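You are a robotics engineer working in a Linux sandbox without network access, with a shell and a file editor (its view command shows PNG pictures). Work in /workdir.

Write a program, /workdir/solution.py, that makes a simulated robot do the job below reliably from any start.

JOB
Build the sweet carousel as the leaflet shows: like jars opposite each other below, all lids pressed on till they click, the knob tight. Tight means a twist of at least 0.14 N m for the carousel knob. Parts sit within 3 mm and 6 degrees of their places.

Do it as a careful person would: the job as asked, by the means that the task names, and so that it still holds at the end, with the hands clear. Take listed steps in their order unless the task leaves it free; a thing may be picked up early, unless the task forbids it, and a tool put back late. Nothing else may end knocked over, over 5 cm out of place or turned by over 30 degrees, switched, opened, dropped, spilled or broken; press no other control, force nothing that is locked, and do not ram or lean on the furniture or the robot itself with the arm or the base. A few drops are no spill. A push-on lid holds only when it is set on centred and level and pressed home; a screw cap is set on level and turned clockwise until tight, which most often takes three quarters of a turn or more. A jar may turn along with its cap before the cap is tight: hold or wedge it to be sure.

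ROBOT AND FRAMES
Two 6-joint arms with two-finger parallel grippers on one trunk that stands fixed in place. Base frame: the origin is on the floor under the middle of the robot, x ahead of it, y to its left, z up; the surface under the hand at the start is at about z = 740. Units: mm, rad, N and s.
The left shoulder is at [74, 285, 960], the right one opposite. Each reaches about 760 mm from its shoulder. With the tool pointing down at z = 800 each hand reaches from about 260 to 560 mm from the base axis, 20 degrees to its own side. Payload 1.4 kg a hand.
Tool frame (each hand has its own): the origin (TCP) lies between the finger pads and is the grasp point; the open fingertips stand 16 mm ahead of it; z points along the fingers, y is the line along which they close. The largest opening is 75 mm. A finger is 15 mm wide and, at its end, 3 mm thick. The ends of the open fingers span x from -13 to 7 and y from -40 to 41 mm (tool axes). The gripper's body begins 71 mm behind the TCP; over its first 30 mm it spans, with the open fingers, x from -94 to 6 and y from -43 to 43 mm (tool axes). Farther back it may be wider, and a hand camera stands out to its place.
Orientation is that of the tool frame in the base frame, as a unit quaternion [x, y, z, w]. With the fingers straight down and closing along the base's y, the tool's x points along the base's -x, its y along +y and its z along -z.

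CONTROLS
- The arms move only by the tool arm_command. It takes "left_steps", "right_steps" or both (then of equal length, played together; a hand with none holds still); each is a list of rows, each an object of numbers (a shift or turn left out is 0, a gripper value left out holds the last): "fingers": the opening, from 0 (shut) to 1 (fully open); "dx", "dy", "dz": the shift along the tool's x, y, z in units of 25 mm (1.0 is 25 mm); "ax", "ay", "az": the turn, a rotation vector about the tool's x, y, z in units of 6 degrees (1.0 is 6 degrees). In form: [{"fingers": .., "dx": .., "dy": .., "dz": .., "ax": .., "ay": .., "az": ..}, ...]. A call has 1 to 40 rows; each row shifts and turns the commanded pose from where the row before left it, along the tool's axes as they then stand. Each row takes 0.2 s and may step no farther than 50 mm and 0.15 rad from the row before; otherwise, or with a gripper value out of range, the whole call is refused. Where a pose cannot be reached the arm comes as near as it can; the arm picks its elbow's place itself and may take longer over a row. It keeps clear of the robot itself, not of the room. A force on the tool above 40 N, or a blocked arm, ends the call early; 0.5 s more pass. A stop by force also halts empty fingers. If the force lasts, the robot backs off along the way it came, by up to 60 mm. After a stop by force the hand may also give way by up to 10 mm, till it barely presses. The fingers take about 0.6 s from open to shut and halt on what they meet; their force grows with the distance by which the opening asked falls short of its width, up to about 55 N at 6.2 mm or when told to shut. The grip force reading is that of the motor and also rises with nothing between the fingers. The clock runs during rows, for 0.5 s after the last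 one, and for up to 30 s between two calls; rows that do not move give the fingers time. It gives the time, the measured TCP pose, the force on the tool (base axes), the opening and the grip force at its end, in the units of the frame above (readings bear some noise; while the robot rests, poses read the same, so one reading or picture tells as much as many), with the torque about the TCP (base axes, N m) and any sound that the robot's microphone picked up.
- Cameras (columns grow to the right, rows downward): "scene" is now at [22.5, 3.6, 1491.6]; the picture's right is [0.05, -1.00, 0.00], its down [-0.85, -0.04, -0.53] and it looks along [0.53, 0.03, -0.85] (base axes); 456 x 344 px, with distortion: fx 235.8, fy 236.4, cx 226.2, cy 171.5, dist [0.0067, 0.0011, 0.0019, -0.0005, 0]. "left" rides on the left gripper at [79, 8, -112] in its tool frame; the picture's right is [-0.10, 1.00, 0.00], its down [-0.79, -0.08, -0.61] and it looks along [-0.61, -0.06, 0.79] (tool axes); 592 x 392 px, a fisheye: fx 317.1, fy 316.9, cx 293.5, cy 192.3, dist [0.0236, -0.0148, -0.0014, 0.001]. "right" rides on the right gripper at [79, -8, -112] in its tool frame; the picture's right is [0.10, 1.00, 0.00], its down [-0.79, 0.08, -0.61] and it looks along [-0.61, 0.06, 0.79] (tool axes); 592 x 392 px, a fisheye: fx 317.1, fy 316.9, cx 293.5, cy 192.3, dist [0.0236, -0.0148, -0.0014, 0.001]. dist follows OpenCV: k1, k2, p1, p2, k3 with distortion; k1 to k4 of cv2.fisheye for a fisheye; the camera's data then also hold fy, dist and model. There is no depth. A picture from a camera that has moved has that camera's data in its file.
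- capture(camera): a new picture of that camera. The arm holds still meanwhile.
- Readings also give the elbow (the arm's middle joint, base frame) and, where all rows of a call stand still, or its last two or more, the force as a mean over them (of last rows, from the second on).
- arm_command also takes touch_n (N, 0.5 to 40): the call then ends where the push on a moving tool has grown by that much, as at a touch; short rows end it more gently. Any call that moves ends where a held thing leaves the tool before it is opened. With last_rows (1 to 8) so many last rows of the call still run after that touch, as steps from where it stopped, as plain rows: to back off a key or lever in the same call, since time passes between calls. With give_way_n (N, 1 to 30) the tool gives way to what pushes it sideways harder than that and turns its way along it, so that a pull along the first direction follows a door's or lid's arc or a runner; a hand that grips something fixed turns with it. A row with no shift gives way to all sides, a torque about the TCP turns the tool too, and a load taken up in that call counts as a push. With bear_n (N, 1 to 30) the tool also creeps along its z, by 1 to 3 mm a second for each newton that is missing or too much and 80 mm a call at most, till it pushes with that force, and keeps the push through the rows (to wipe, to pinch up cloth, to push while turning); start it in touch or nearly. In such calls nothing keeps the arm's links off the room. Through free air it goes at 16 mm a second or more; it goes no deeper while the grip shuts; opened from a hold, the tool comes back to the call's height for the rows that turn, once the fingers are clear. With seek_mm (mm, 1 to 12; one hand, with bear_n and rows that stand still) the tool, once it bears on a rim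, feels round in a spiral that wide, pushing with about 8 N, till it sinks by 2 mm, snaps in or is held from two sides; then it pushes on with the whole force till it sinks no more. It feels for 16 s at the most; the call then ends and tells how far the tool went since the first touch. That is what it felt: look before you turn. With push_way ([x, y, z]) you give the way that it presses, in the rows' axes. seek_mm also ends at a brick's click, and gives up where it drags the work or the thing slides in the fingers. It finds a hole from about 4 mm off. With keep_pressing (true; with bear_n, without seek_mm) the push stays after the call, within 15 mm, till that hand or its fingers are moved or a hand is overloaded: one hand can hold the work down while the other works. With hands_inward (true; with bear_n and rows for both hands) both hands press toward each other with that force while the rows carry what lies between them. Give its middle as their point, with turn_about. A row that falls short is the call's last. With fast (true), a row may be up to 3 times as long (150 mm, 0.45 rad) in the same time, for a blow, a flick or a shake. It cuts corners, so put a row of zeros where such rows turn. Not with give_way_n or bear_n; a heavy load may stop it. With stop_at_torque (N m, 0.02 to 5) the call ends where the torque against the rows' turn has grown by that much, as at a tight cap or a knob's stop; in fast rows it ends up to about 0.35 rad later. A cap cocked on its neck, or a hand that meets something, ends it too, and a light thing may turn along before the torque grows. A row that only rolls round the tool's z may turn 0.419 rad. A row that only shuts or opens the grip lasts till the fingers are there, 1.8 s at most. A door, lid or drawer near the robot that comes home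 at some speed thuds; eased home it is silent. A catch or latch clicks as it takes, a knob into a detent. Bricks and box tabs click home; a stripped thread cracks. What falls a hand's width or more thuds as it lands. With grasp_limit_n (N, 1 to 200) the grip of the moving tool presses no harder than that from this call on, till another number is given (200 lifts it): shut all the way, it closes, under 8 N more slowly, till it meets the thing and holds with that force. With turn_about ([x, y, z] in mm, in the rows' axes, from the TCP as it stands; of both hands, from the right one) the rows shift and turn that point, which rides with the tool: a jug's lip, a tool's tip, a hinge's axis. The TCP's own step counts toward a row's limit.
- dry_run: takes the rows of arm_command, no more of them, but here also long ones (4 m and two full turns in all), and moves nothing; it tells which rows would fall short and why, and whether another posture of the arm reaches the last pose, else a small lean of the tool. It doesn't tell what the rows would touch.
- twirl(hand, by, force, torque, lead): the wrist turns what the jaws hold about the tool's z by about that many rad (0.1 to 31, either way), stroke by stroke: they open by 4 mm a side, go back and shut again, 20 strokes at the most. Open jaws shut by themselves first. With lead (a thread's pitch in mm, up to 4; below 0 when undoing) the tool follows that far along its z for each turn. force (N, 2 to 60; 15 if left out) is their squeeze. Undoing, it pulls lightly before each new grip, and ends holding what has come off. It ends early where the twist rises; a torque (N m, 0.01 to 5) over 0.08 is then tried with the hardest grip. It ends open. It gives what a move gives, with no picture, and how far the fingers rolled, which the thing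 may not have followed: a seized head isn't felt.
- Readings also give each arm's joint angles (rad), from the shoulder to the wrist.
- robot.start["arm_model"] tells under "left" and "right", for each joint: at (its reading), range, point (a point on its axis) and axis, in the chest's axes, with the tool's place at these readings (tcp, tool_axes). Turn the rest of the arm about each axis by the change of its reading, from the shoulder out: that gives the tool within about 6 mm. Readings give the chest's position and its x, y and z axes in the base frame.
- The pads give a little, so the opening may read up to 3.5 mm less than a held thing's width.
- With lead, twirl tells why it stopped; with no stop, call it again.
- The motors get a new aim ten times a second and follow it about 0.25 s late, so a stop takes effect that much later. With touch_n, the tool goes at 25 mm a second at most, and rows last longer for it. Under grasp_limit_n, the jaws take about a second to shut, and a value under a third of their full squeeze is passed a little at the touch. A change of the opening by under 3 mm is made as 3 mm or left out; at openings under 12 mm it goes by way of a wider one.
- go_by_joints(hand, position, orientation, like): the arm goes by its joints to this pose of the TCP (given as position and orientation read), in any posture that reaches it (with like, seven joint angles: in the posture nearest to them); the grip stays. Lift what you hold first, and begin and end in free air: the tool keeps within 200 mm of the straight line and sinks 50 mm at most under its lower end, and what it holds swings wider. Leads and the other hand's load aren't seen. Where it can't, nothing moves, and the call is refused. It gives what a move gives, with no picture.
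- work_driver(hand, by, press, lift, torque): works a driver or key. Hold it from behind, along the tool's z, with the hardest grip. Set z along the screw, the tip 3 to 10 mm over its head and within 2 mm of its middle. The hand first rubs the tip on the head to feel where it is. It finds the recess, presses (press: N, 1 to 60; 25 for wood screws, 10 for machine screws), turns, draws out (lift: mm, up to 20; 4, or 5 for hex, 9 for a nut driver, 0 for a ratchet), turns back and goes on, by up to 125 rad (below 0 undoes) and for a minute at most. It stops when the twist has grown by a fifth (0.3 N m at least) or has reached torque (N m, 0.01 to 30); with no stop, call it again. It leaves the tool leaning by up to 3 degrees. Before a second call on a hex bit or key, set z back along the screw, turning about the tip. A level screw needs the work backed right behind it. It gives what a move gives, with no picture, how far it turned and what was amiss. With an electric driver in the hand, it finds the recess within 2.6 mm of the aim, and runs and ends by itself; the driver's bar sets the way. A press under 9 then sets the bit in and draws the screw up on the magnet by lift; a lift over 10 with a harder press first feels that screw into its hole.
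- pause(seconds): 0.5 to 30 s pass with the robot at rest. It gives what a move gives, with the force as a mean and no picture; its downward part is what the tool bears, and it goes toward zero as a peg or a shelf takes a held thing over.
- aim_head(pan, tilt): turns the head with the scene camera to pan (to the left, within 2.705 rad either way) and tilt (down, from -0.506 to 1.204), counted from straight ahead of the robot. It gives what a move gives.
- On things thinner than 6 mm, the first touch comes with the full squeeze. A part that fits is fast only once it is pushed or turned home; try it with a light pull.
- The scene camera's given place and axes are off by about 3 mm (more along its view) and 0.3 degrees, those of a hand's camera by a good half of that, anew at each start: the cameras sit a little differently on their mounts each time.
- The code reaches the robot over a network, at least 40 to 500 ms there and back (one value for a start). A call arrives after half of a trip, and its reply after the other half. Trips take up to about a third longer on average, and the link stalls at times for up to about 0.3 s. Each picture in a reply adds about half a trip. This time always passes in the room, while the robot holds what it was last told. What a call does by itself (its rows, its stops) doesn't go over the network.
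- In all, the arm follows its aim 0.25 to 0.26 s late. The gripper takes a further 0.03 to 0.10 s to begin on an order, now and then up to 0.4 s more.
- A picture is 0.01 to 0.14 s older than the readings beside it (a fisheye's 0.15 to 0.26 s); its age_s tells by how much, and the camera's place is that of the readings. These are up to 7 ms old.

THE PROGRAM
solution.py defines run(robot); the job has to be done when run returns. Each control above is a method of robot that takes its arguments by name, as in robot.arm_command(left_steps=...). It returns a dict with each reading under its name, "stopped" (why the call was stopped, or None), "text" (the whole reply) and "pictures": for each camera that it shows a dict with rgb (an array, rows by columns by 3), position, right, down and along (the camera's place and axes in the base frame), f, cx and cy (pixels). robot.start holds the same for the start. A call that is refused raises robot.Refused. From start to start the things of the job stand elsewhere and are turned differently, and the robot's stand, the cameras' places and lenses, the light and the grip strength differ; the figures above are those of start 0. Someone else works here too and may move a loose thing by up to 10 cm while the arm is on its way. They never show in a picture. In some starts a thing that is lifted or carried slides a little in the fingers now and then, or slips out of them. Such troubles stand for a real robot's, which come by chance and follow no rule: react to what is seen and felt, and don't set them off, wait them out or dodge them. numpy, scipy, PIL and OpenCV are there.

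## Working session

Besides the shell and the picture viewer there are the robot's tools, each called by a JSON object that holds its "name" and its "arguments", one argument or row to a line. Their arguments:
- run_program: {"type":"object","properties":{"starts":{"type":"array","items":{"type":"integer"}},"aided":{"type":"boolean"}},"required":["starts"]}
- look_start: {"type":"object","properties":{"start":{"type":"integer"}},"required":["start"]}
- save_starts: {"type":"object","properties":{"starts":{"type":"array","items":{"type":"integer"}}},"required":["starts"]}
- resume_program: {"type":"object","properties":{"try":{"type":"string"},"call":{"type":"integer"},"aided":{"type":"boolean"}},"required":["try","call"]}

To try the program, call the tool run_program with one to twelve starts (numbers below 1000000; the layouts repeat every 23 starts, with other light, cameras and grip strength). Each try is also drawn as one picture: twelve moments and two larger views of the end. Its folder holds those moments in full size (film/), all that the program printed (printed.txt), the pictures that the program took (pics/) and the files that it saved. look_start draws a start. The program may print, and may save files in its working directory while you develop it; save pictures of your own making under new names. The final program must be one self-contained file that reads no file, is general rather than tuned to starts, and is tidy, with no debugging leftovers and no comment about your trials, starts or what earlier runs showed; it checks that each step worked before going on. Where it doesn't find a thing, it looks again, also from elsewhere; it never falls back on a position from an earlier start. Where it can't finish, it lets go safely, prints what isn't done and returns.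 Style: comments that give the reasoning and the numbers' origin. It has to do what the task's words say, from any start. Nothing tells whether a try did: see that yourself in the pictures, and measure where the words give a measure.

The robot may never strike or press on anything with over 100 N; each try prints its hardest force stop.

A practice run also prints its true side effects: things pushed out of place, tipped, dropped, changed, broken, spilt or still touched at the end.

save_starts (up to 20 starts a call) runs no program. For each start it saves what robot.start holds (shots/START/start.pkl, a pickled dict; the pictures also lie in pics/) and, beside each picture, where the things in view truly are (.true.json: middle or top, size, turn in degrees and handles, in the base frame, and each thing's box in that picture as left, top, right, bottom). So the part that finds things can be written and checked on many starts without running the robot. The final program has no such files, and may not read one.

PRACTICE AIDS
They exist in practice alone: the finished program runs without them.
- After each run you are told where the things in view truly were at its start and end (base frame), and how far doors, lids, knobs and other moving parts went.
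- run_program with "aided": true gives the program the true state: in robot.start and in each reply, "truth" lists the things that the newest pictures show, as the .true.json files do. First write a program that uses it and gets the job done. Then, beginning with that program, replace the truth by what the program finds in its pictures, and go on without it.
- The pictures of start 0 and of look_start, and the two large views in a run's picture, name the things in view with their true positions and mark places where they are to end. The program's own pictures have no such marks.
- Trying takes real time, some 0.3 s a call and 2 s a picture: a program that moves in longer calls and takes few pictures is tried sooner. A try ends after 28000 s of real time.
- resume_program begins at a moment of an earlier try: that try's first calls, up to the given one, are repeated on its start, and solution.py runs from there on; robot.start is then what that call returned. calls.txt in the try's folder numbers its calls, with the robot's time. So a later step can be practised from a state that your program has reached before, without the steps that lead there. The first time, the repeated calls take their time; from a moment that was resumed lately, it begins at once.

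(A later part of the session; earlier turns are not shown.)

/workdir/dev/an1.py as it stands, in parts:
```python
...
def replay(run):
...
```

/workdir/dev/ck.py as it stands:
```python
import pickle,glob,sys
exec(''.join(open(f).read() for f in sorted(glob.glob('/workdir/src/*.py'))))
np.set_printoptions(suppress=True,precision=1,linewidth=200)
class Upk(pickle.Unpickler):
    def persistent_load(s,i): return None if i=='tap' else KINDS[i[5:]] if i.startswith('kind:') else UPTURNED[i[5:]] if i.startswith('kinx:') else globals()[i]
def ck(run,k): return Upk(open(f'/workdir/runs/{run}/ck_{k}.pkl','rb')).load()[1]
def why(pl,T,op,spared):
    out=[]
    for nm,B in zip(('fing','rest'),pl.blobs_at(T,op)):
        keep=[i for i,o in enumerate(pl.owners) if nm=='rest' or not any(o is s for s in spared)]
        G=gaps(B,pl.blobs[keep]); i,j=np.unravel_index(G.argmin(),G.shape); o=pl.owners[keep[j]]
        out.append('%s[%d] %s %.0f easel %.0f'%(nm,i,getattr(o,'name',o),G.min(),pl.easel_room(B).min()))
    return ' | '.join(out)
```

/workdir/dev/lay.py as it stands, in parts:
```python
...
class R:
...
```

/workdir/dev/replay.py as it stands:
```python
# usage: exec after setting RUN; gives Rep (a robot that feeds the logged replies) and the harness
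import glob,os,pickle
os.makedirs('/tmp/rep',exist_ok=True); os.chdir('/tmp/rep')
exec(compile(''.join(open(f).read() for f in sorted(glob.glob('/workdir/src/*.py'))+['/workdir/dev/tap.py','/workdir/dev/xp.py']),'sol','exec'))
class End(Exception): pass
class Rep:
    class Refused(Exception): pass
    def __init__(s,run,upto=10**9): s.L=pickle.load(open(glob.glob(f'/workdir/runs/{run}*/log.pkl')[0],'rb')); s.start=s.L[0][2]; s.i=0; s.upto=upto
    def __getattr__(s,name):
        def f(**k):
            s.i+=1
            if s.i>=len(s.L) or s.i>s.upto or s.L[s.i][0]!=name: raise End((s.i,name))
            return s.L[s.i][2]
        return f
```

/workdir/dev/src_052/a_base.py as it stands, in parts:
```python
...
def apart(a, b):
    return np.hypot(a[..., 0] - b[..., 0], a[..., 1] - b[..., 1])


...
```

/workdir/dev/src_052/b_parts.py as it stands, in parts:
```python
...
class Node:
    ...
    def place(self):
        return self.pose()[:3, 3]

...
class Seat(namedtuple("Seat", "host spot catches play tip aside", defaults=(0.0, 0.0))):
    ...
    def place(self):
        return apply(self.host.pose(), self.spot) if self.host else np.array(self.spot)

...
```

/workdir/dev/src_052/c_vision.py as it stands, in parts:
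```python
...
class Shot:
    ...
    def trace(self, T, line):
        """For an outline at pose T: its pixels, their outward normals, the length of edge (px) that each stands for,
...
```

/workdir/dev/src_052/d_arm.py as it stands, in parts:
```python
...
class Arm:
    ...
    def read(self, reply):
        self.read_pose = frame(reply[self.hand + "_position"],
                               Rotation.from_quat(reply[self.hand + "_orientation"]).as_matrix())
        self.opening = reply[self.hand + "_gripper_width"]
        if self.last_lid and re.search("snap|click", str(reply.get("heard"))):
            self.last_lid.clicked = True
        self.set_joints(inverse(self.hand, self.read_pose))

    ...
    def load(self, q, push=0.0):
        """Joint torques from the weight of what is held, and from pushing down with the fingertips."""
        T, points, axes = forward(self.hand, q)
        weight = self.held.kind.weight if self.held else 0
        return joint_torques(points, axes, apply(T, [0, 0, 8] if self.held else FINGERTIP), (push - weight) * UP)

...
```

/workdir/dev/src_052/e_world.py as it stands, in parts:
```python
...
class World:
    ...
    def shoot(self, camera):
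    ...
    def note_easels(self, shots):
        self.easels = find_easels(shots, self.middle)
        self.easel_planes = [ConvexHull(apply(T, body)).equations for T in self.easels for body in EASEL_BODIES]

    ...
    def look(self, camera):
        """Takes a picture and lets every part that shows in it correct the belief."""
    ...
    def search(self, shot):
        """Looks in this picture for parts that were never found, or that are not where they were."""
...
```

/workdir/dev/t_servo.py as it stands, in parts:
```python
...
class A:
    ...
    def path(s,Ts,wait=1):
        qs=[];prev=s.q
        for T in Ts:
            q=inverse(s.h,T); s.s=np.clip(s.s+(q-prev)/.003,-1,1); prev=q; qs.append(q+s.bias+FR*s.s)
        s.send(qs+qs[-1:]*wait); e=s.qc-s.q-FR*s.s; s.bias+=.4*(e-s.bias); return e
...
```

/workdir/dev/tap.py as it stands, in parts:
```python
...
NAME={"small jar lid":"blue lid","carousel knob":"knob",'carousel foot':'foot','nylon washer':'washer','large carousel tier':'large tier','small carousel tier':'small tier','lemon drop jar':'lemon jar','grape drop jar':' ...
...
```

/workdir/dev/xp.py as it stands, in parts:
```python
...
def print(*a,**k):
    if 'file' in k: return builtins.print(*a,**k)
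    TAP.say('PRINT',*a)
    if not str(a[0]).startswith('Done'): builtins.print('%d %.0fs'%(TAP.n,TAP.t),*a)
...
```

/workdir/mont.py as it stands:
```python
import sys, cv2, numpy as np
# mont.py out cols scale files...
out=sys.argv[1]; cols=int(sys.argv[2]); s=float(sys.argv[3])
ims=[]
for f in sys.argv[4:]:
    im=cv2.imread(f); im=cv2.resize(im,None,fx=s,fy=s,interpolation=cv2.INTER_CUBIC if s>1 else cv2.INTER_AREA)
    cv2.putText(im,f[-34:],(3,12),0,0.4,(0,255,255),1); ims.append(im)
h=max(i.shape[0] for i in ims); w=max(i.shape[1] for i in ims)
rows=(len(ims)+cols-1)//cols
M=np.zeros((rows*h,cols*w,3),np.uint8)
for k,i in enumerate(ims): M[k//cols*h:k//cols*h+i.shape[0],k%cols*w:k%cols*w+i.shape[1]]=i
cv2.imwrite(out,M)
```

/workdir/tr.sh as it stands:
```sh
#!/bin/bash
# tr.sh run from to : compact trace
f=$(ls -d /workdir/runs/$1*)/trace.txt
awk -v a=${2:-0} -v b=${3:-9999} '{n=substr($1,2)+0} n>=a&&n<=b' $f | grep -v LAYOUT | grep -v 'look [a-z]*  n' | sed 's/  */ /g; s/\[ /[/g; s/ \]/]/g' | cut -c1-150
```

View /workdir/v/a.png

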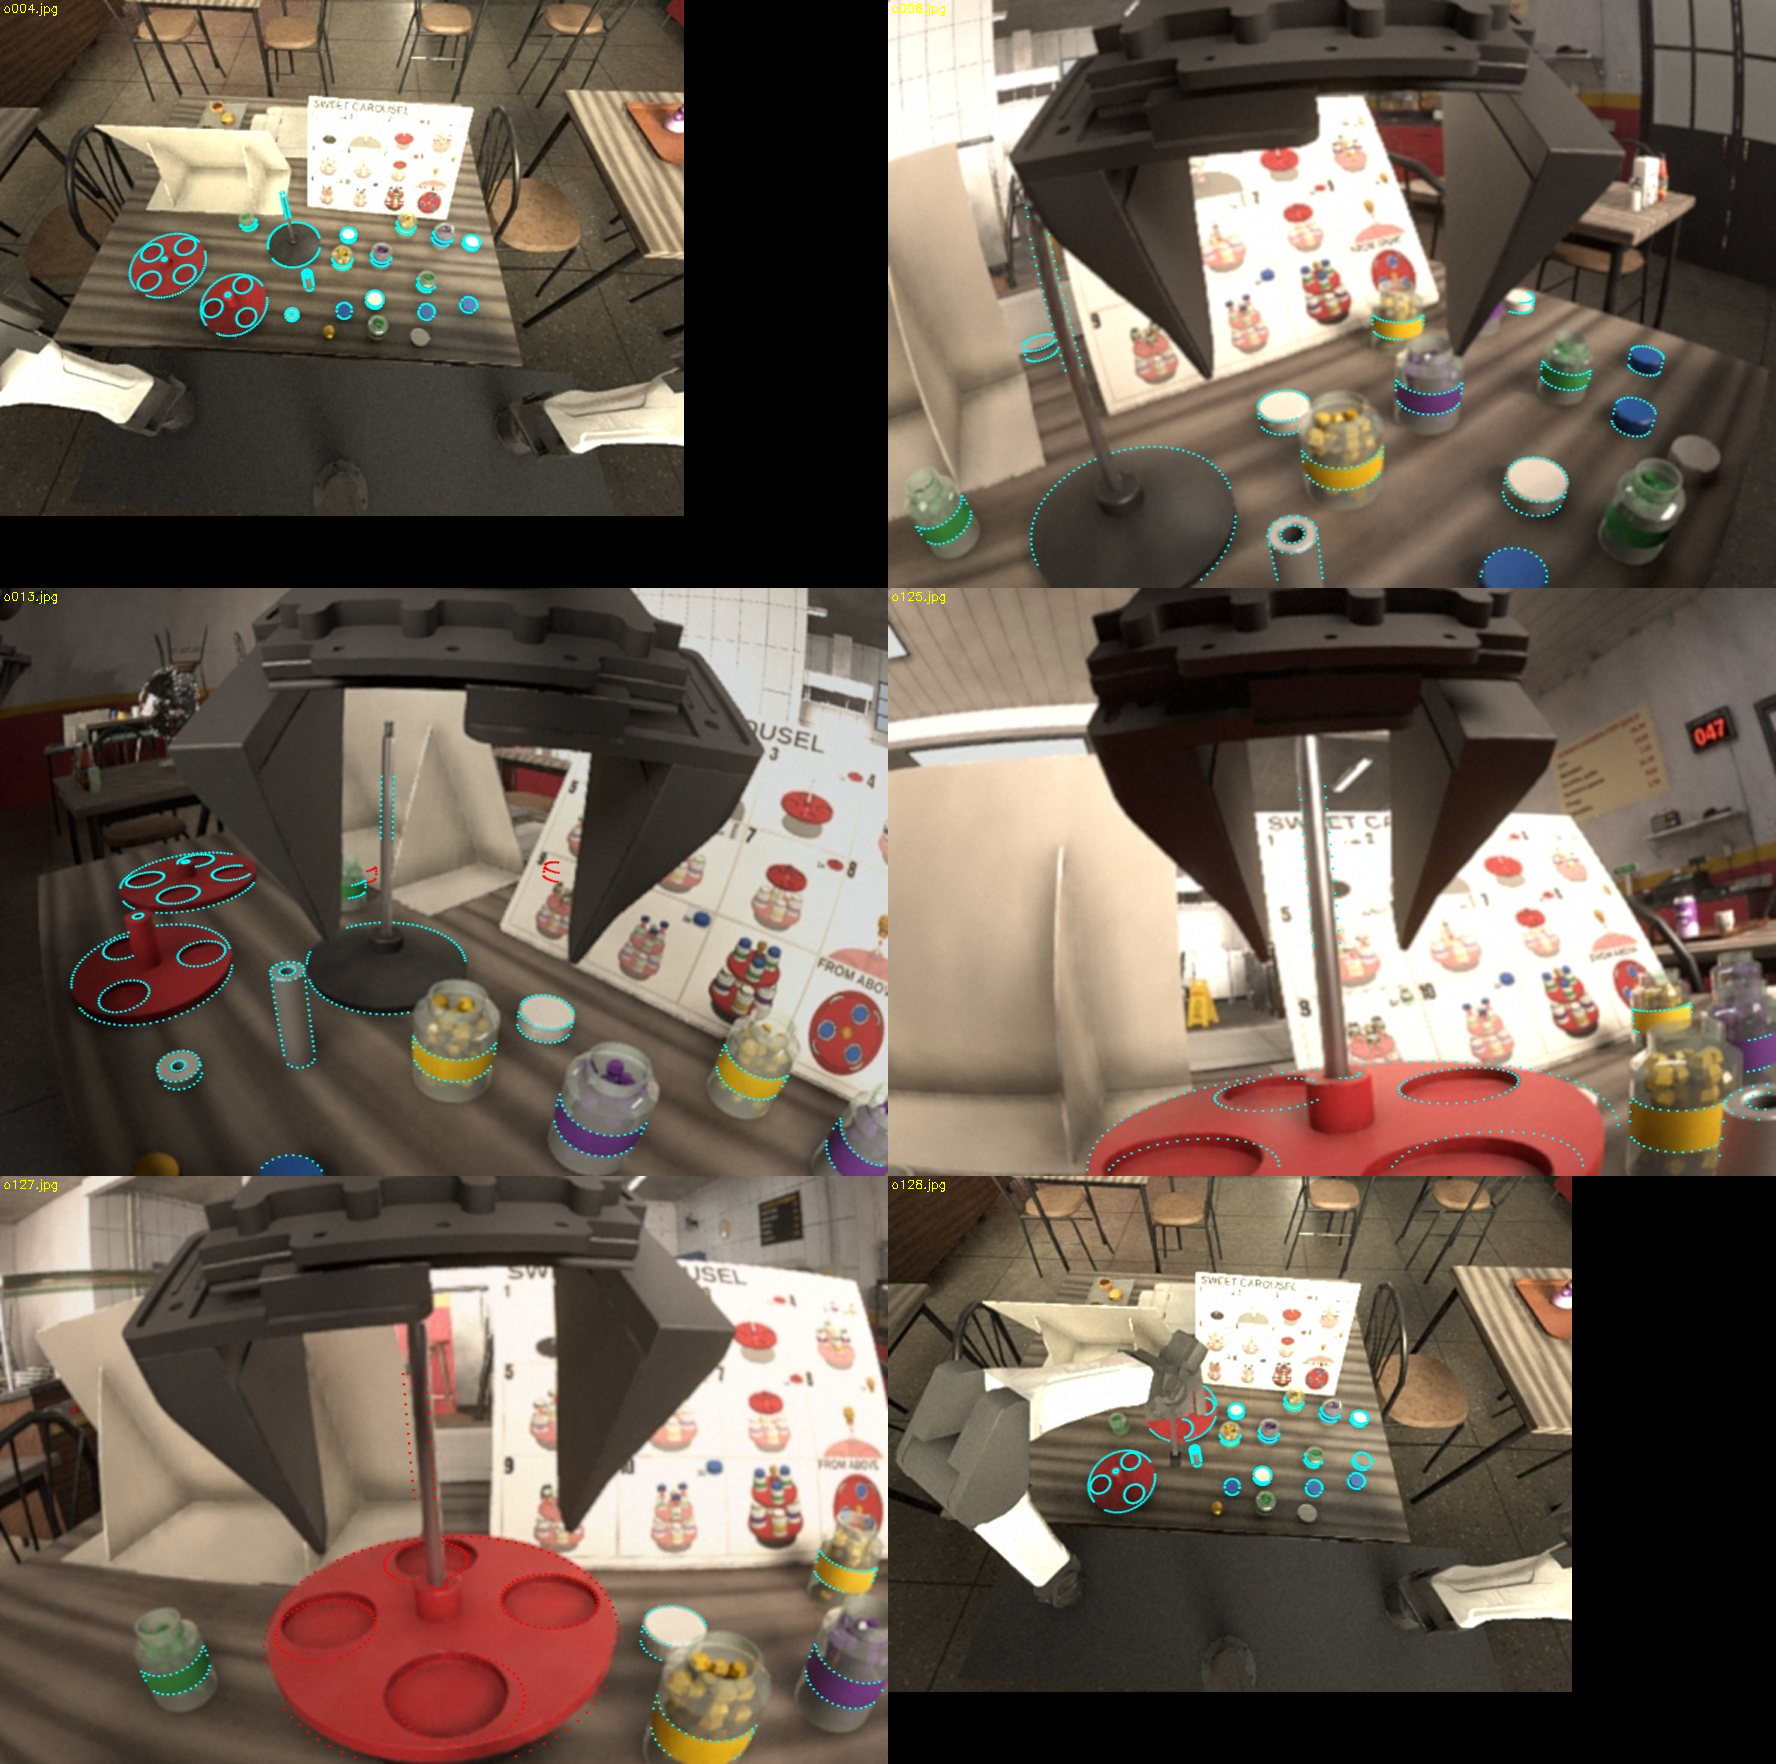

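```bash
cd /workdir && for r in runs/05[013]_start*; do echo -n "$(basename $r) "; awk '/bring .* lt0/{f=1;l=$0} f&&/ lower /{print; exit}' $r/trace.txt | sed 's/  */ /g'; done | cut -c1-100; cat dev/xp.py
```

```text
050_start71 [81 208s] lower [ 0.8 -1. 0.1] hd 0 q3 2.60
050_start72 [67 168s] lower [ 3.3 -0.6 2.5] hd 0 q3 2.19
050_start73 [74 216s] lower [0.6 0.3 1.9] hd 0 q3 2.05
050_start74 [69 179s] lower [-1.7 0.8 4.2] hd -0 q3 2.02
050_start75 [55 138s] lower [ 2.4 -1.4 0.3] hd -0 q3 1.72
050_start76 [67 185s] lower [2.6 0.2 0.8] hd 14 q3 2.30
050_start77 [72 189s] lower [ 3.2 -2. 8.1] hd 0 q3 2.29
050_start78 [64 145s] lower [ 0.7 -0.4 -1.2] hd -0 q3 2.08
050_start79 [74 186s] lower [ 2.1 -1.3 -0.1] hd -0 q3 2.25
050_start80 [83 220s] lower [2.8 1.6 1.9] hd -0 q3 2.65
050_start81 [84 227s] lower [ 1.4 -0.3 0.6] hd 0 q3 2.10
050_start82 [52 151s] lower [ 1.9 -0.5 -0.1] hd -0 q3 2.40
051_start72 [85 230s] lower [ 2. -0.6 0.6] hd -0 q3 2.20
051_start84 [72 172s] lower [ 1.6 -0.1 0.6] hd 0 q3 1.82
051_start85 [72 174s] lower [ 2.2 -0.6 0.6] hd 0 q3 2.24
051_start86 [62 151s] lower [1.7 0.1 3. ] hd 0 q3 2.08
051_start87 [56 129s] lower [ 3.5 -2. -1.1] hd 0 q3 1.69
051_start88 [91 279s] lower [ 2.2 -0.2 1. ] hd -0 q3 2.32
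051_start89 [77 196s] lower [ 2.8 -1.8 1.1] hd -7 q3 2.17
051_start90 [108 316s] lower [1. 0.7 5.5] hd 0 q3 2.13
051_start91 [59 145s] lower [-0.2 -0.1 1.4] hd 7 q3 2.47
051_start92 [60 144s] lower [ 4. -3.8 6. ] hd -0 q3 1.91
051_start93 [58 138s] lower [ 3. -2.5 1.1] hd 0 q3 2.19
051_start94 [88 231s] lower [ 2. -2.1 0. ] hd -7 q3 2.26
053_start100 [81 238s] lower [ 2. -1.1 1.5] hd -0 q3 2.29
053_start101 [59 134s] lower [ 0.7 -0.3 -0.3] hd -0 q3 2.06
053_start102 [79 187s] lower [ 4.2 -3. 9.9] hd 0 q3 2.23
053_start103 [81 235s] lower [-0.1 0.1 0.4] hd -0 q3 2.66
053_start104 [103 252s] lower [ 2.2 -0.6 0.9] hd 0 q3 2.10
053_start88 [75 195s] lower [ 4.1 -0.8 0.9] hd -0 q3 2.31
053_start90 [85 238s] lower [ 4.8 -0.9 8.7] hd 0 q3 2.14
053_start95 [61 140s] lower [ 1.3 -0.9 0.5] hd 0 q3 2.17
053_start96 [72 184s] lower [ 0.4 -0.4 -0.3] hd 0 q3 2.05
053_start97 [71 167s] lower [ 2.9 -0.8 2.3] hd 0 q3 2.03
053_start98 [70 177s] lower [1.8 0.5 0.1] hd 0 q3 1.71
053_start99 [122 306s] lower [ 8.3 -2.8 13.6] hd 0 q3 2.33
def fmt(x):
    if isinstance(x,Part): return short(x)+str(x.place().round().astype(int))
    if isinstance(x,Arm): return x.hand
    if isinstance(x,Seat): return 'seat'+str(x.place().round().astype(int))
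    if isinstance(x,float): return '%.0f'%(x/DEG)
    return str(x)[:20]
def logged(cls,name,after=None):
    f=getattr(cls,name)
    def g(s,*a,**k):
        if not after: TAP.say(name,*map(fmt,a))
        try: return f(s,*a,**k)
        finally:
            if after: TAP.say('  '+name,*after(s,*a))
    setattr(cls,name,g)
for n in ('bring','turn_tier','press','hand_on','start_thread'): logged(Job,n)
logged(World,'lose'); logged(Job,'stand_up'); logged(Job,'lay_down')
logged(Job,'reach',lambda s,arm,part,g:(arm.hand,'miss',(g()-arm.pose())[:3,3]@turn(2,heading_of(arm.pose())),'hd %.0f'%(wrap(heading_of(g())-bearing(part.place()-shoulder(arm.hand)))/DEG),'down %.0f'%(180-tilt(g())/DEG),'q3 %.2f'%arm.q[2],tru(part)))
_cen=World.centred
def centred(s,p,seat):
    TAP.say('  in',(p.place()-seat.place())@turn(2,heading_of(p.parent.pose()))); _cen(s,p,seat)
World.centred=centred
def tru(p):
    t=true(p.name,p.place()+p.kind.solids[-1][2]/2*UP)
    if not t: return ''
    d=apply(p.pose(),[0,0,p.kind.solids[-1][2]/2])-t[0][0]
    return 'err%s t%s'%(d,t[0][2]) if np.linalg.norm(d)<25 else ''
logged(Job,'inspect',lambda s,arm,seat,_:(arm.held.place()-seat.place(),'sd %.2f'%(s.spread(arm.held,seat.host) if seat.host else 0),'tilt %.1f'%(tilt(arm.held.pose())/DEG),tru(arm.held),tru(seat.host) if seat.host else ''))
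logged(Job,'lower',lambda s,arm,seat:(arm.held.place()-seat.place(),'hd %.0f'%(wrap(heading_of(arm.pose())-bearing(seat.place()-shoulder(arm.hand)))/DEG),'q3 %.2f'%arm.q[2]))
_settle=Part.settle
def settle(p,slack=0):
    if sys._getframe(1).f_code.co_name=='confirm': TAP.say('  fitted',short(p),p.local[:3,3]-p.seat.spot,'tilt %.1f'%(tilt(p.local)/DEG),'share %.2f'%p.sighting.share,tru(p))
    _settle(p,slack)
Part.settle=settle
_spin=Part.spin_by
def spin_by(p,a,d):
    if p.parent: TAP.say('  spin',short(p),'%.0f'%(a/DEG))
    _spin(p,a,d)
Part.spin_by=spin_by
_follow=Arm.follow
def follow(a,poses,opening=None,free=True,push=0.0,rest=1):
    r=_follow(a,poses,opening,free,push,rest); c=sys._getframe(1).f_code.co_name
    if c=='lower': TAP.say('  wiggle',(a.pose()[:3,3]-poses[-1][:3,3])@turn(2,heading_of(a.pose())))
    if c=='turn_tier' or c=='press' and np.max(push)>5: TAP.say('  push %.0f'%np.ravel(push)[-1],a.pose()[:3,3]-poses[-1][:3,3],np.array(r[a.hand+'_force']))
    if c=='screw' and not free: TAP.say('  stroke %.2f'%r[a.hand+'_moment'][2],a.pose()[:3,3]-poses[-1][:3,3],'z %.1f'%TAP.job.world.named('knob')[0].local[2,3])
    return r
Arm.follow=follow
import builtins
def print(*a,**k):
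    if 'file' in k: return builtins.print(*a,**k)
    TAP.say('PRINT',*a)
    if not str(a[0]).startswith('Done'): builtins.print('%d %.0fs'%(TAP.n,TAP.t),*a)
def whole(robot,resume=None,first=0,last=9):
    job=TAP.job=restore(resume) if resume else Job(robot); steps=list(enumerate(job.steps()))[first:last]
    try:
        if not resume:
            job.survey(); TAP.say('LAYOUT',[(p.name,p.place()[:2].round().tolist()) for p in job.world.parts]); checkpoint(job,'0')
        for i,st in steps:
            job.persist(job.steps()[:i+1]); print('Done',st[0]); checkpoint(job,str(i+1))
    except (Trouble,robot.Refused) as t: print('GIVING UP',t)
    job.finish(); print('end')
```

```bash
cd /workdir && python - <<'E'
import pickle,numpy as np
L=pickle.load(open('runs/053_start99/log.pkl','rb'))
for i in range(117,126):
    n,k,r=L[i]
    print(i,n,len(k.get('left_steps',[])),r['time'],r['left_position'],r['left_force'],r['left_moment'],r.get('heard'))
    for t in r.get('truth') or []:
        if t['name'] in('carousel foot','large carousel tier') and n=='capture': print('    ',t['name'],t['centre'],t['tilt'])
E
```

```text
117 arm_command 4 296.3 [499.0, 165.3, 1004.2] [-0.1, 0.1, -1.3] [0.0, 0.05, 0.02] NoneTraceback (most recent call last):
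  File "<stdin>", line 5, in <module>
KeyError: 'time'
```

```bash
cd /workdir && cat > dev/drag.py <<'E'
import pickle,numpy as np,sys,glob,re
np.set_printoptions(suppress=True,precision=1,linewidth=200)
for run in sorted(sum([glob.glob('runs/'+a+'*') for a in sys.argv[1:]],[])):
    L=pickle.load(open(run+'/log.pkl','rb')); T=open(run+'/trace.txt').read()
    for nm in ('lt0','ss0','st0'):
        m=re.search(r'bring (\w+) %s\[[^\n]*seat\[\s*\d+\s+-?\d+\s+(?!740)\d+\].*?\[(\d+) \d+s\]\s+lower \[([^\]]*)\]'%nm,T,re.S)
        if not m: continue
        h,i=m[1],int(m[2]); c=lambda rng:next((np.array(t['centre']) for j in rng if j<len(L) for t in L[j][2].get('truth') or [] if L[j][0]=='capture' and t['name']=='carousel foot'),np.zeros(3))
        r=L[i][2]
        print(run[5:],nm,np.array(m[3].split(),float),'foot',(c(range(i,i+12))-c(range(i,0,-1)))[:2],'F',r[h+'_force'],'M',r[h+'_moment'],end=' | ' if 0 else '\n')
E
python dev/drag.py 053 | grep -v ss0
```

```text
053_start100 lt0 [ 2.  -1.1  1.5] foot [0. 0.] F [-0.1, 0.9, 1.0] M [0.07, 0.14, 0.03]
053_start100 st0 [ 0.4 -0.1  0.4] foot [0. 0.] F [0.1, 0.6, 1.5] M [0.06, 0.18, -0.02]
053_start101 lt0 [ 0.7 -0.3 -0.3] foot [0. 0.] F [-1.7, 0.6, 1.0] M [0.03, 0.12, -0.03]
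053_start101 st0 [ 1.3 -0.4 -0. ] foot [0. 0.] F [-1.6, 0.7, 0.6] M [0.02, 0.07, -0.03]
053_start102 lt0 [ 4.2 -3.   9.9] foot [0. 0.] F [-6.3, 4.8, 5.2] M [-0.13, -0.14, 0.0]
053_start102 st0 [ 0.7 -0.5  0.4] foot [0. 0.] F [0.5, 0.1, 2.1] M [0.05, 0.15, -0.02]
053_start103 lt0 [-0.1  0.1  0.4] foot [0. 0.] F [-5.3, -2.3, 5.1] M [0.03, -0.01, 0.0]
053_start103 st0 [-0.   0.4  0. ] foot [0. 0.] F [-0.4, -1.5, 3.0] M [-0.06, 0.15, 0.04]
053_start104 lt0 [ 2.2 -0.6  0.9] foot [0. 0.] F [0.2, 1.5, -0.4] M [-0.02, 0.05, -0.06]
053_start104 st0 [1.2 0.  0.3] foot [0. 0.] F [0.2, 0.9, 2.0] M [-0.02, 0.13, -0.04]
053_start88 lt0 [ 4.1 -0.8  0.9] foot [0. 0.] F [0.5, 0.1, -0.4] M [0.06, 0.09, 0.02]
053_start88 st0 [0.9 0.1 0.4] foot [0. 0.] F [-0.1, 1.5, 2.1] M [0.04, 0.19, -0.03]
053_start90 lt0 [ 4.8 -0.9  8.7] foot [1. 1.] F [-7.1, 3.6, 5.5] M [-0.13, -0.19, -0.01]
053_start90 st0 [-0.   0.1 -0.1] foot [0. 0.] F [0.3, 1.7, 1.1] M [0.02, 0.14, 0.01]
053_start95 lt0 [ 1.3 -0.9  0.5] foot [0. 0.] F [-2.1, 1.1, 2.1] M [0.09, 0.15, 0.03]
053_start95 st0 [ 4.4 -2.1 47.5] foot [0. 0.] F [-8.1, 3.4, 15.7] M [0.22, 0.5, -0.04]
053_start96 lt0 [ 0.4 -0.4 -0.3] foot [0. 0.] F [-1.5, 0.8, 2.3] M [0.05, 0.12, -0.02]
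053_start96 st0 [ 0.4 -0.8  0.1] foot [0. 0.] F [0.5, -0.4, 3.3] M [0.1, 0.11, -0.01]
053_start97 lt0 [ 2.9 -0.8  2.3] foot [0. 0.] F [-1.0, 1.2, -0.1] M [0.0, 0.04, -0.01]
053_start97 st0 [0.9 0.4 0.1] foot [0. 0.] F [-0.1, 0.4, 1.5] M [0.03, 0.12, 0.02]
053_start98 lt0 [1.8 0.5 0.1] foot [0. 0.] F [-1.0, -0.4, -0.5] M [0.04, 0.08, 0.0]
053_start98 st0 [ 6.7 -3.1 40.1] foot [0. 0.] F [-8.1, 3.6, 9.3] M [0.0, -0.04, 0.03]
053_start99 lt0 [ 8.3 -2.8 13.6] foot [ 6. -2.] F [-5.3, 1.4, 4.0] M [-0.1, -0.18, -0.03]
```

```bash
cd /workdir && cat dev/ev.py | head -40; cat dev/same.py; cat dev/track.py; grep -h "Starting although" runs/0[45]*/trace.txt | wc -l; grep "Starting although" runs/04[6-9]*/trace.txt runs/05*/trace.txt | cut -c1-150; ./tr.sh 053_start90 0 60
```

```text
exec(open('/workdir/dev/ck.py').read())
B=Belief()
def load(k):
    d=pickle.load(open('/workdir/v/ec_%03d.pkl'%k,'rb')); S=[]
    for c,pic,blocked,T in d['shots']:
        s=Shot(pic,Node(B,None,T,np.zeros(6))); s.blocked=blocked; S.append(s); B.cov=np.zeros((0,0)); B.owners=[]
    d['S']=S; return d
def draw(s,easels,z=1.0,edges=None):
    im=cv2.resize(s.image[...,::-1].astype(np.uint8),None,fx=z,fy=z,interpolation=cv2.INTER_CUBIC)
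    for T in easels:
        for a,b in edges if edges is not None else [(EASEL[i],EASEL[j]) for i,j in EASEL_EDGES]:
            uv=(s.project(apply(T,np.linspace(a,b,12)))+.5)*z-.5
            for u in uv[(abs(uv)<3000).all(1)]: cv2.circle(im,tuple(np.round(u*16).astype(int).tolist()),14,(0,0,255),-1,cv2.LINE_AA,4)
    return im[::-1,::-1] if s.fisheye else im
def sheet(rows,f='/workdir/v/a.png'):
    H=max(i.shape[0] for r in rows for i in r)
    R=[np.hstack([np.pad(i,((0,H-i.shape[0]),(0,0),(0,0))) for i in r]) for r in rows]; W=max(r.shape[1] for r in R)
    cv2.imwrite(f,np.vstack([np.pad(r,((0,0),(0,W-r.shape[1]),(0,0))) for r in R]))
if __name__=='__main__' and sys.argv[0].endswith('ev.py'):
    rows=[]
    for k in map(int,sys.argv[1:]):
        d=load(k); rows.append([draw(d['S'][0],d['easels'],1.3)[20:290]]+[draw(s,d['easels'],.6) for s in d['S'][1:]])
    sheet(rows)
# replays runs and compares the commands with the logged ones
import sys
exec(open('/workdir/dev/replay.py').read())
World.look=_look
class Cmp(Rep):
    worst=0
    def __getattr__(s,name):
        g=Rep.__getattr__(s,name)
        def f(**k):
            r=g(**k); old=s.L[s.i][1]
            for h in ('left_steps','right_steps'):
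                if h in k:
                    if h not in old or len(old[h])!=len(k[h]): raise End(('rows',s.i))
                    s.worst=max(s.worst,max(abs(a[x]-b[x]) for a,b in zip(k[h],old[h]) for x in a))
            return r
        return f
for run in sys.argv[1:]:
    rep=Cmp(run); TAP=Tap(rep)
    try: whole(TAP)
    except End as e: builtins.print('diverged',e)
    builtins.print(run,rep.i,len(rep.L)-1,'worst',rep.worst)
import pickle,sys
L=pickle.load(open(f'/workdir/runs/{sys.argv[1]}/log.pkl','rb')); last=None
for i,(n,k,r) in enumerate(L):
    now=[(t['centre'],t['tilt']) for t in r.get('truth') or [] if sys.argv[2] in t['name']]
    if now and now!=last: print(i,now); last=now
    if r.get('heard') and 'snap' not in str(r['heard']): print(i,'heard',r['heard'])
4
runs/051_start90/trace.txt:[47 148s] PRINT Starting although it can't find the grape jar, blue lid.
runs/053_start90/trace.txt:[46 138s] PRINT Starting although it can't find the grape jar.
runs/053_start99/trace.txt:[56 163s] PRINT Starting although it can't find the white lid, knob, mint jar.
[4 10s] look scene lt0:0.8/0*999 st0:0.9/0*999 ff0:0.9/0*999 bl0:1.0/0*999 bl1:1.0/0*999 bl2:1.0/0*999 gj0:0.8/0*999 lj0:0.8/0*999 lj1:0.8/0*999 wl0:0
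[6 22s] look left lt0:1.0/9 n 14
[8 25s] look left mj0:1.0/0*999 mj1:0.9/0*999 n 12
[11 40s] look right mj2:0.9/0*999 n 17
[14 43s] look scene wl1:0.6/0 mj2:0.0/0 n 11
[18 57s] look scene mj1:0.5/0 mj2:0.0/0 n 18
[20 64s] look left wl1:0.8/10 n 11
[26 81s] look left wl0:0.5/1 n 11
[28 85s] look left wl3:0.0/0 n 10
[42 131s] look scene lt0:0.8/1*6 st0:0.9/4*5 ff0:0.9/5*5 bl0:1.0/0*5 bl1:0.9/0*5 bl2:0.9/0*5 gj0:0.8/0*5 lj0:0.9/0*5 lj1:0.9/0*5 wl0:0.7/0*5 wl1:0.7/0
[45 135s] look scene mj0:0.6/0 mj2:0.0/0 n 18
[46 138s] PRINT Starting although it can't find the grape jar.
[46 138s] CHECKPOINT 0
[46 138s] bring right ww0[474 231 740] 50 seat[508 84 775]
[50 154s] look right ff0:0.5/1 n 4
[51 157s] reach right miss [0.6 -0.7 -0.7] hd 7 down 50 q3 0.84 err[0.1 1.6 0.] t0
[55 168s] look right ww0:0.9/0 n 3
[55 168s] inspect [-0.7 0.5 217.3] sd 0.65 tilt 0.5 err[0.4 2.3 -0.7] t1 err[1.1 1.9 0.5] t0
[57 170s] look right ww0:0.9/0 n 3
[57 170s] inspect [-0.1 0.4 194.] sd 0.56 tilt 0.3 err[1. 2.3 -0.] t0 err[1.1 1.9 0.5] t0
[58 172s] in [0.3 0.1 177.]
[59 174s] in [-0.5 0. 164.2]
[60 177s] lower [0.1 0.1 78.7] hd -0 q3 1.48
```

```bash
cd /workdir && ./tr.sh 053_start90 60 700 | grep -n "gj1" | head -5; cd runs/053_start90 && python ../../mont.py ../../v/a.png 2 1.3 o004.jpg ../053_start99/o014.jpg o011.jpg ../053_start99/o011.jpg
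```

```text
27:[101 287s] look left gj1:1.0/0*999 n 14
75:[191 499s] bring right gj1[287 -388 740] 38 seat[468 34 789]
77:[201 531s] look right ff0:0.6/0 gj1:1.0/1 n 6
79:[203 533s] look right gj1:1.0/0 n 6
83:[213 548s] fitted gj1 [0.3 -0.5 0.] tilt 0.3 share 1.00 err[1.3 1.6 0.4] t0
```

View /workdir/v/a.png

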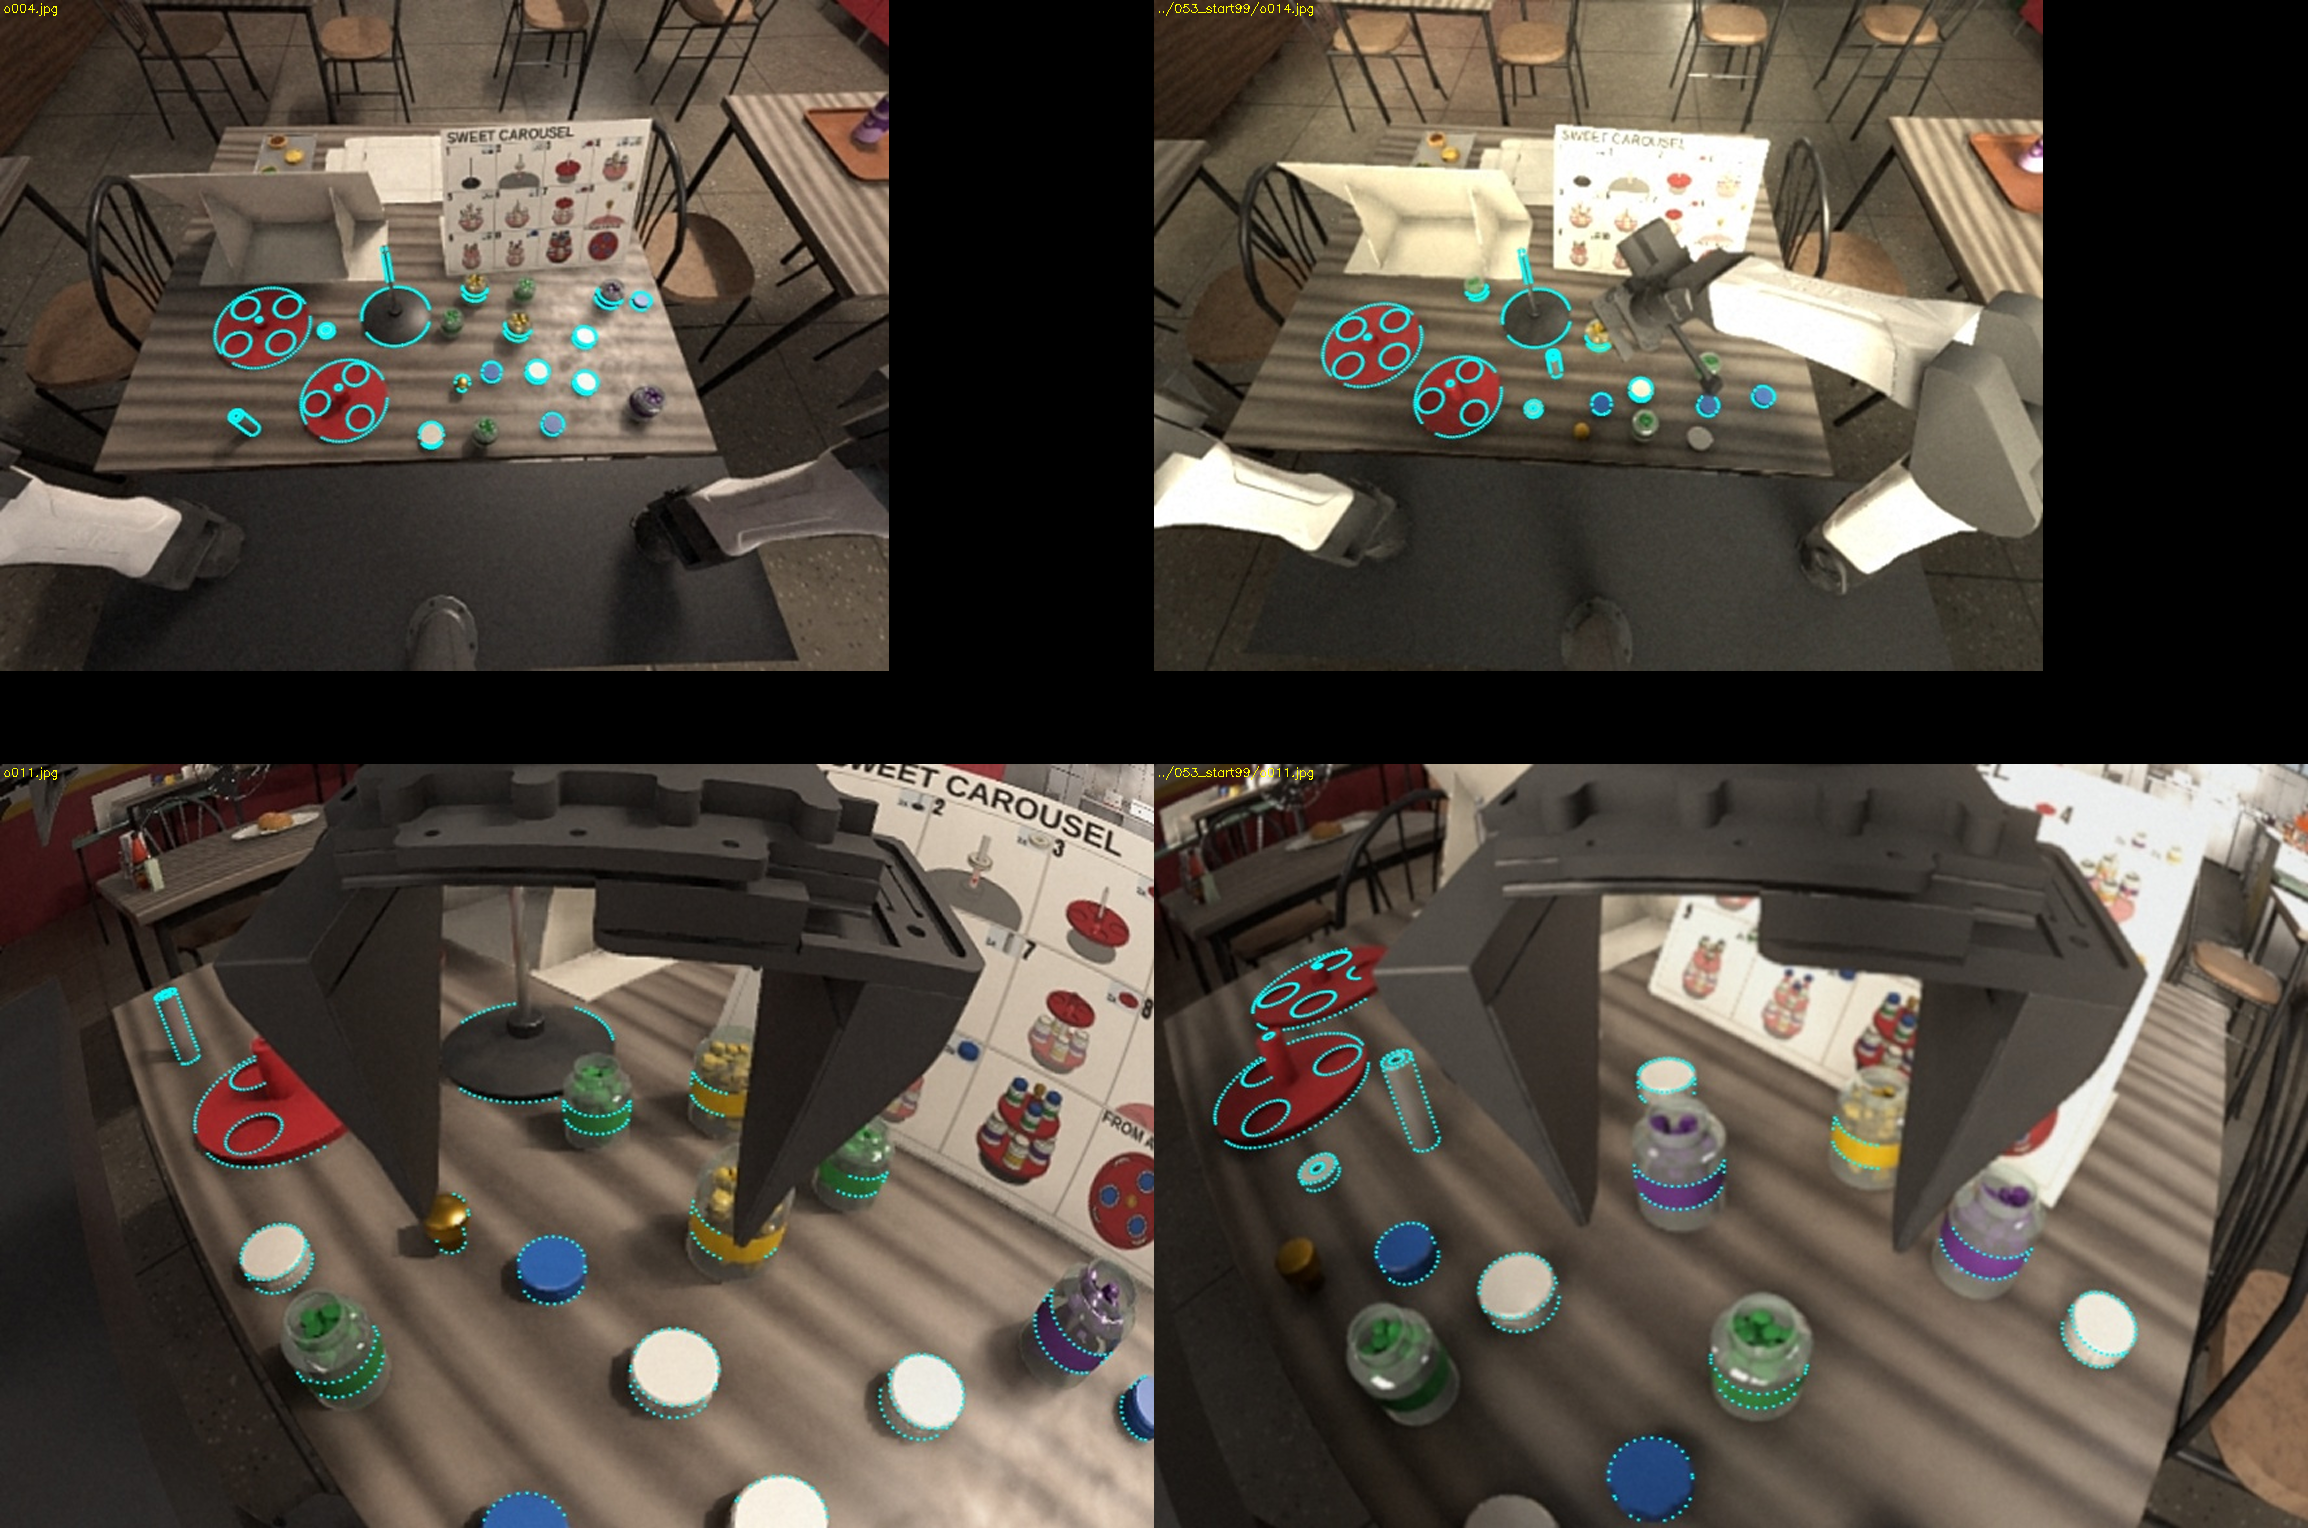

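```bash
cd /workdir && cat > dev/surv.py <<'E'
# replays the first five looks of recorded surveys: which parts are found, and which phantoms arise
import sys,re
exec(open('/workdir/dev/replay.py').read())
World.look=_look
class TAP:
    say=staticmethod(lambda *a:0)
class Stub:
    def __init__(s,start): s.start=start; s.r=None
    def capture(s,**k): return s.r
    def pause(s,**k): return s.last
exec(os.environ.get('PATCH',''))
runs={}
for d in sorted(glob.glob('/workdir/runs/0*_start*')):
    k=int(d.split('start')[1])
    if os.path.exists(d+'/trace.txt') and 'LAYOUT' in open(d+'/trace.txt').read() and int(d.split('/')[-1][:3])>=30: runs[k]=d
NAME['nylon washer']='washer'
tot=np.zeros(4,int); OUT={}
for k in sorted(runs)[int(sys.argv[1])::2]:
    if len(sys.argv)>2 and str(k) not in sys.argv[2:]: continue
    d=runs[k]; cf='/workdir/v/sv_%03d.pkl'%k
    if not os.path.exists(cf):
        L=pickle.load(open(d+'/log.pkl','rb'))
        lay=eval(re.search(r'LAYOUT (.*)',open(d+'/trace.txt').read())[1]); T=[(n,np.array(p)) for n,p in lay]
        tr=[(NAME.get(t['name']),np.array(t['centre'][:2])) for n,_,r in L[:45] for t in r.get('truth') or []]
        T=[t for t in tr if t[0]]+T
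        pickle.dump((L[:24],T),open(cf,'wb'))
    L,T=pickle.load(open(cf,'rb')); R=Stub(L[0][2]); w=World(R); n_hand=0; first=None; ph=set(); hist=[]
    real=lambda p:any(n==p.name and apart(q,p.place())<25 for n,q in T)
    for n,kk,r in L[1:22]:
        if n in('arm_command','pause'):
            R.last=r
            for a in w.arms.values(): a.read(r)
        if n=='capture':
            c=kk['camera']; R.r=r
            if first is None:
                if c!='scene': break
                first=w.shoot(c); ef='/workdir/v/se_%03d.pkl'%k
                if not os.path.exists(ef): pickle.dump(find_easels([first],w.middle),open(ef,'wb'))
                find_easels_,find_easels=find_easels,lambda *a:pickle.load(open(ef,'rb')); w.note_easels([first]); find_easels=find_easels_
            elif c=='scene': continue
            w.look(c); n_hand+=c!='scene'
            ph|={(p.name,*(p.place()[:2]/30).round().astype(int)*30) for p in w.parts if not p.lost and not real(p)}
            hist.append(sum(not p.lost and real(p) for p in w.parts))
            if n_hand==4: break
    if first is None: continue
    sure=sum(not p.lost and real(p) and not p.origin for p in w.parts); left=[p.name for p in w.parts if not p.lost and not real(p)]
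    tot+=[hist[0],hist[-1],sure,len(ph)]; OUT[k]=hist,sure,ph,left
    if ph or hist[-1]<20: builtins.print(k,hist,sure,[(n,int(x),int(y)) for n,x,y in ph],'LEFT' if left else '',flush=True)
builtins.print(len(OUT),'first, last, sure, phantoms',tot)
E
export OMP_NUM_THREADS=1; time (python dev/surv.py 0 > v/s0.txt & python dev/surv.py 1 > v/s1.txt; wait); cat v/s0.txt v/s1.txt
```

```text
12 [17, 17, 18, 19, 19] 17 [] 
49 [19, 19, 20, 20, 20] 20 [('mint jar', 570, -60)] 
53 [17, 19, 19, 19, 19] 19 [('mint jar', 600, 330)] LEFT
66 [15, 15, 18, 18, 19] 18 [] 
72 [17, 18, 19, 19, 19] 19 [('sleeve', 630, -210)] 
80 [14, 15, 17, 18, 18] 18 [('sleeve', 180, 0), ('mint jar', 600, 360)] LEFT
82 [18, 19, 19, 20, 20] 20 [('mint jar', 570, -210)] 
86 [16, 19, 19, 19, 19] 19 [('sleeve', 210, -180)] 
88 [15, 16, 19, 20, 20] 19 [('grape jar', 660, -60)] 
90 [16, 16, 18, 19, 19] 18 [('mint jar', 600, -210), ('grape jar', 330, -420)] 
102 [19, 19, 19, 19, 19] 19 [('mint jar', 720, 60)] LEFT
104 [17, 17, 17, 18, 19] 16 [('sleeve', 270, 0), ('sleeve', 690, -210)] LEFT
41 first, last, sure, phantoms [719 810 790  13]
21 [16, 18, 18, 19, 19] 18 [('grape jar', 570, -420), ('mint jar', 600, -210)] LEFT
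37 [18, 18, 19, 19, 19] 19 [('sleeve', 210, -300)] 
48 [17, 18, 18, 19, 19] 19 [('mint jar', 450, -270)] 
52 [15, 19, 19, 20, 20] 19 [('white lid', 600, -300)] 
58 [17, 17, 18, 19, 19] 18 [] 
83 [15, 17, 19, 19, 19] 19 [('sleeve', 210, -300)] 
99 [17, 17, 17, 17, 17] 17 [('white lid', 840, 180)] LEFT
129 [13, 15, 18, 19, 20] 18 [('washer', 360, -270), ('white lid', 210, -270), ('sleeve', 390, -270)] 
41 first, last, sure, phantoms [732 812 790  10]
real	4m15.582s
user	7m58.699s
sys	0m18.157s
```

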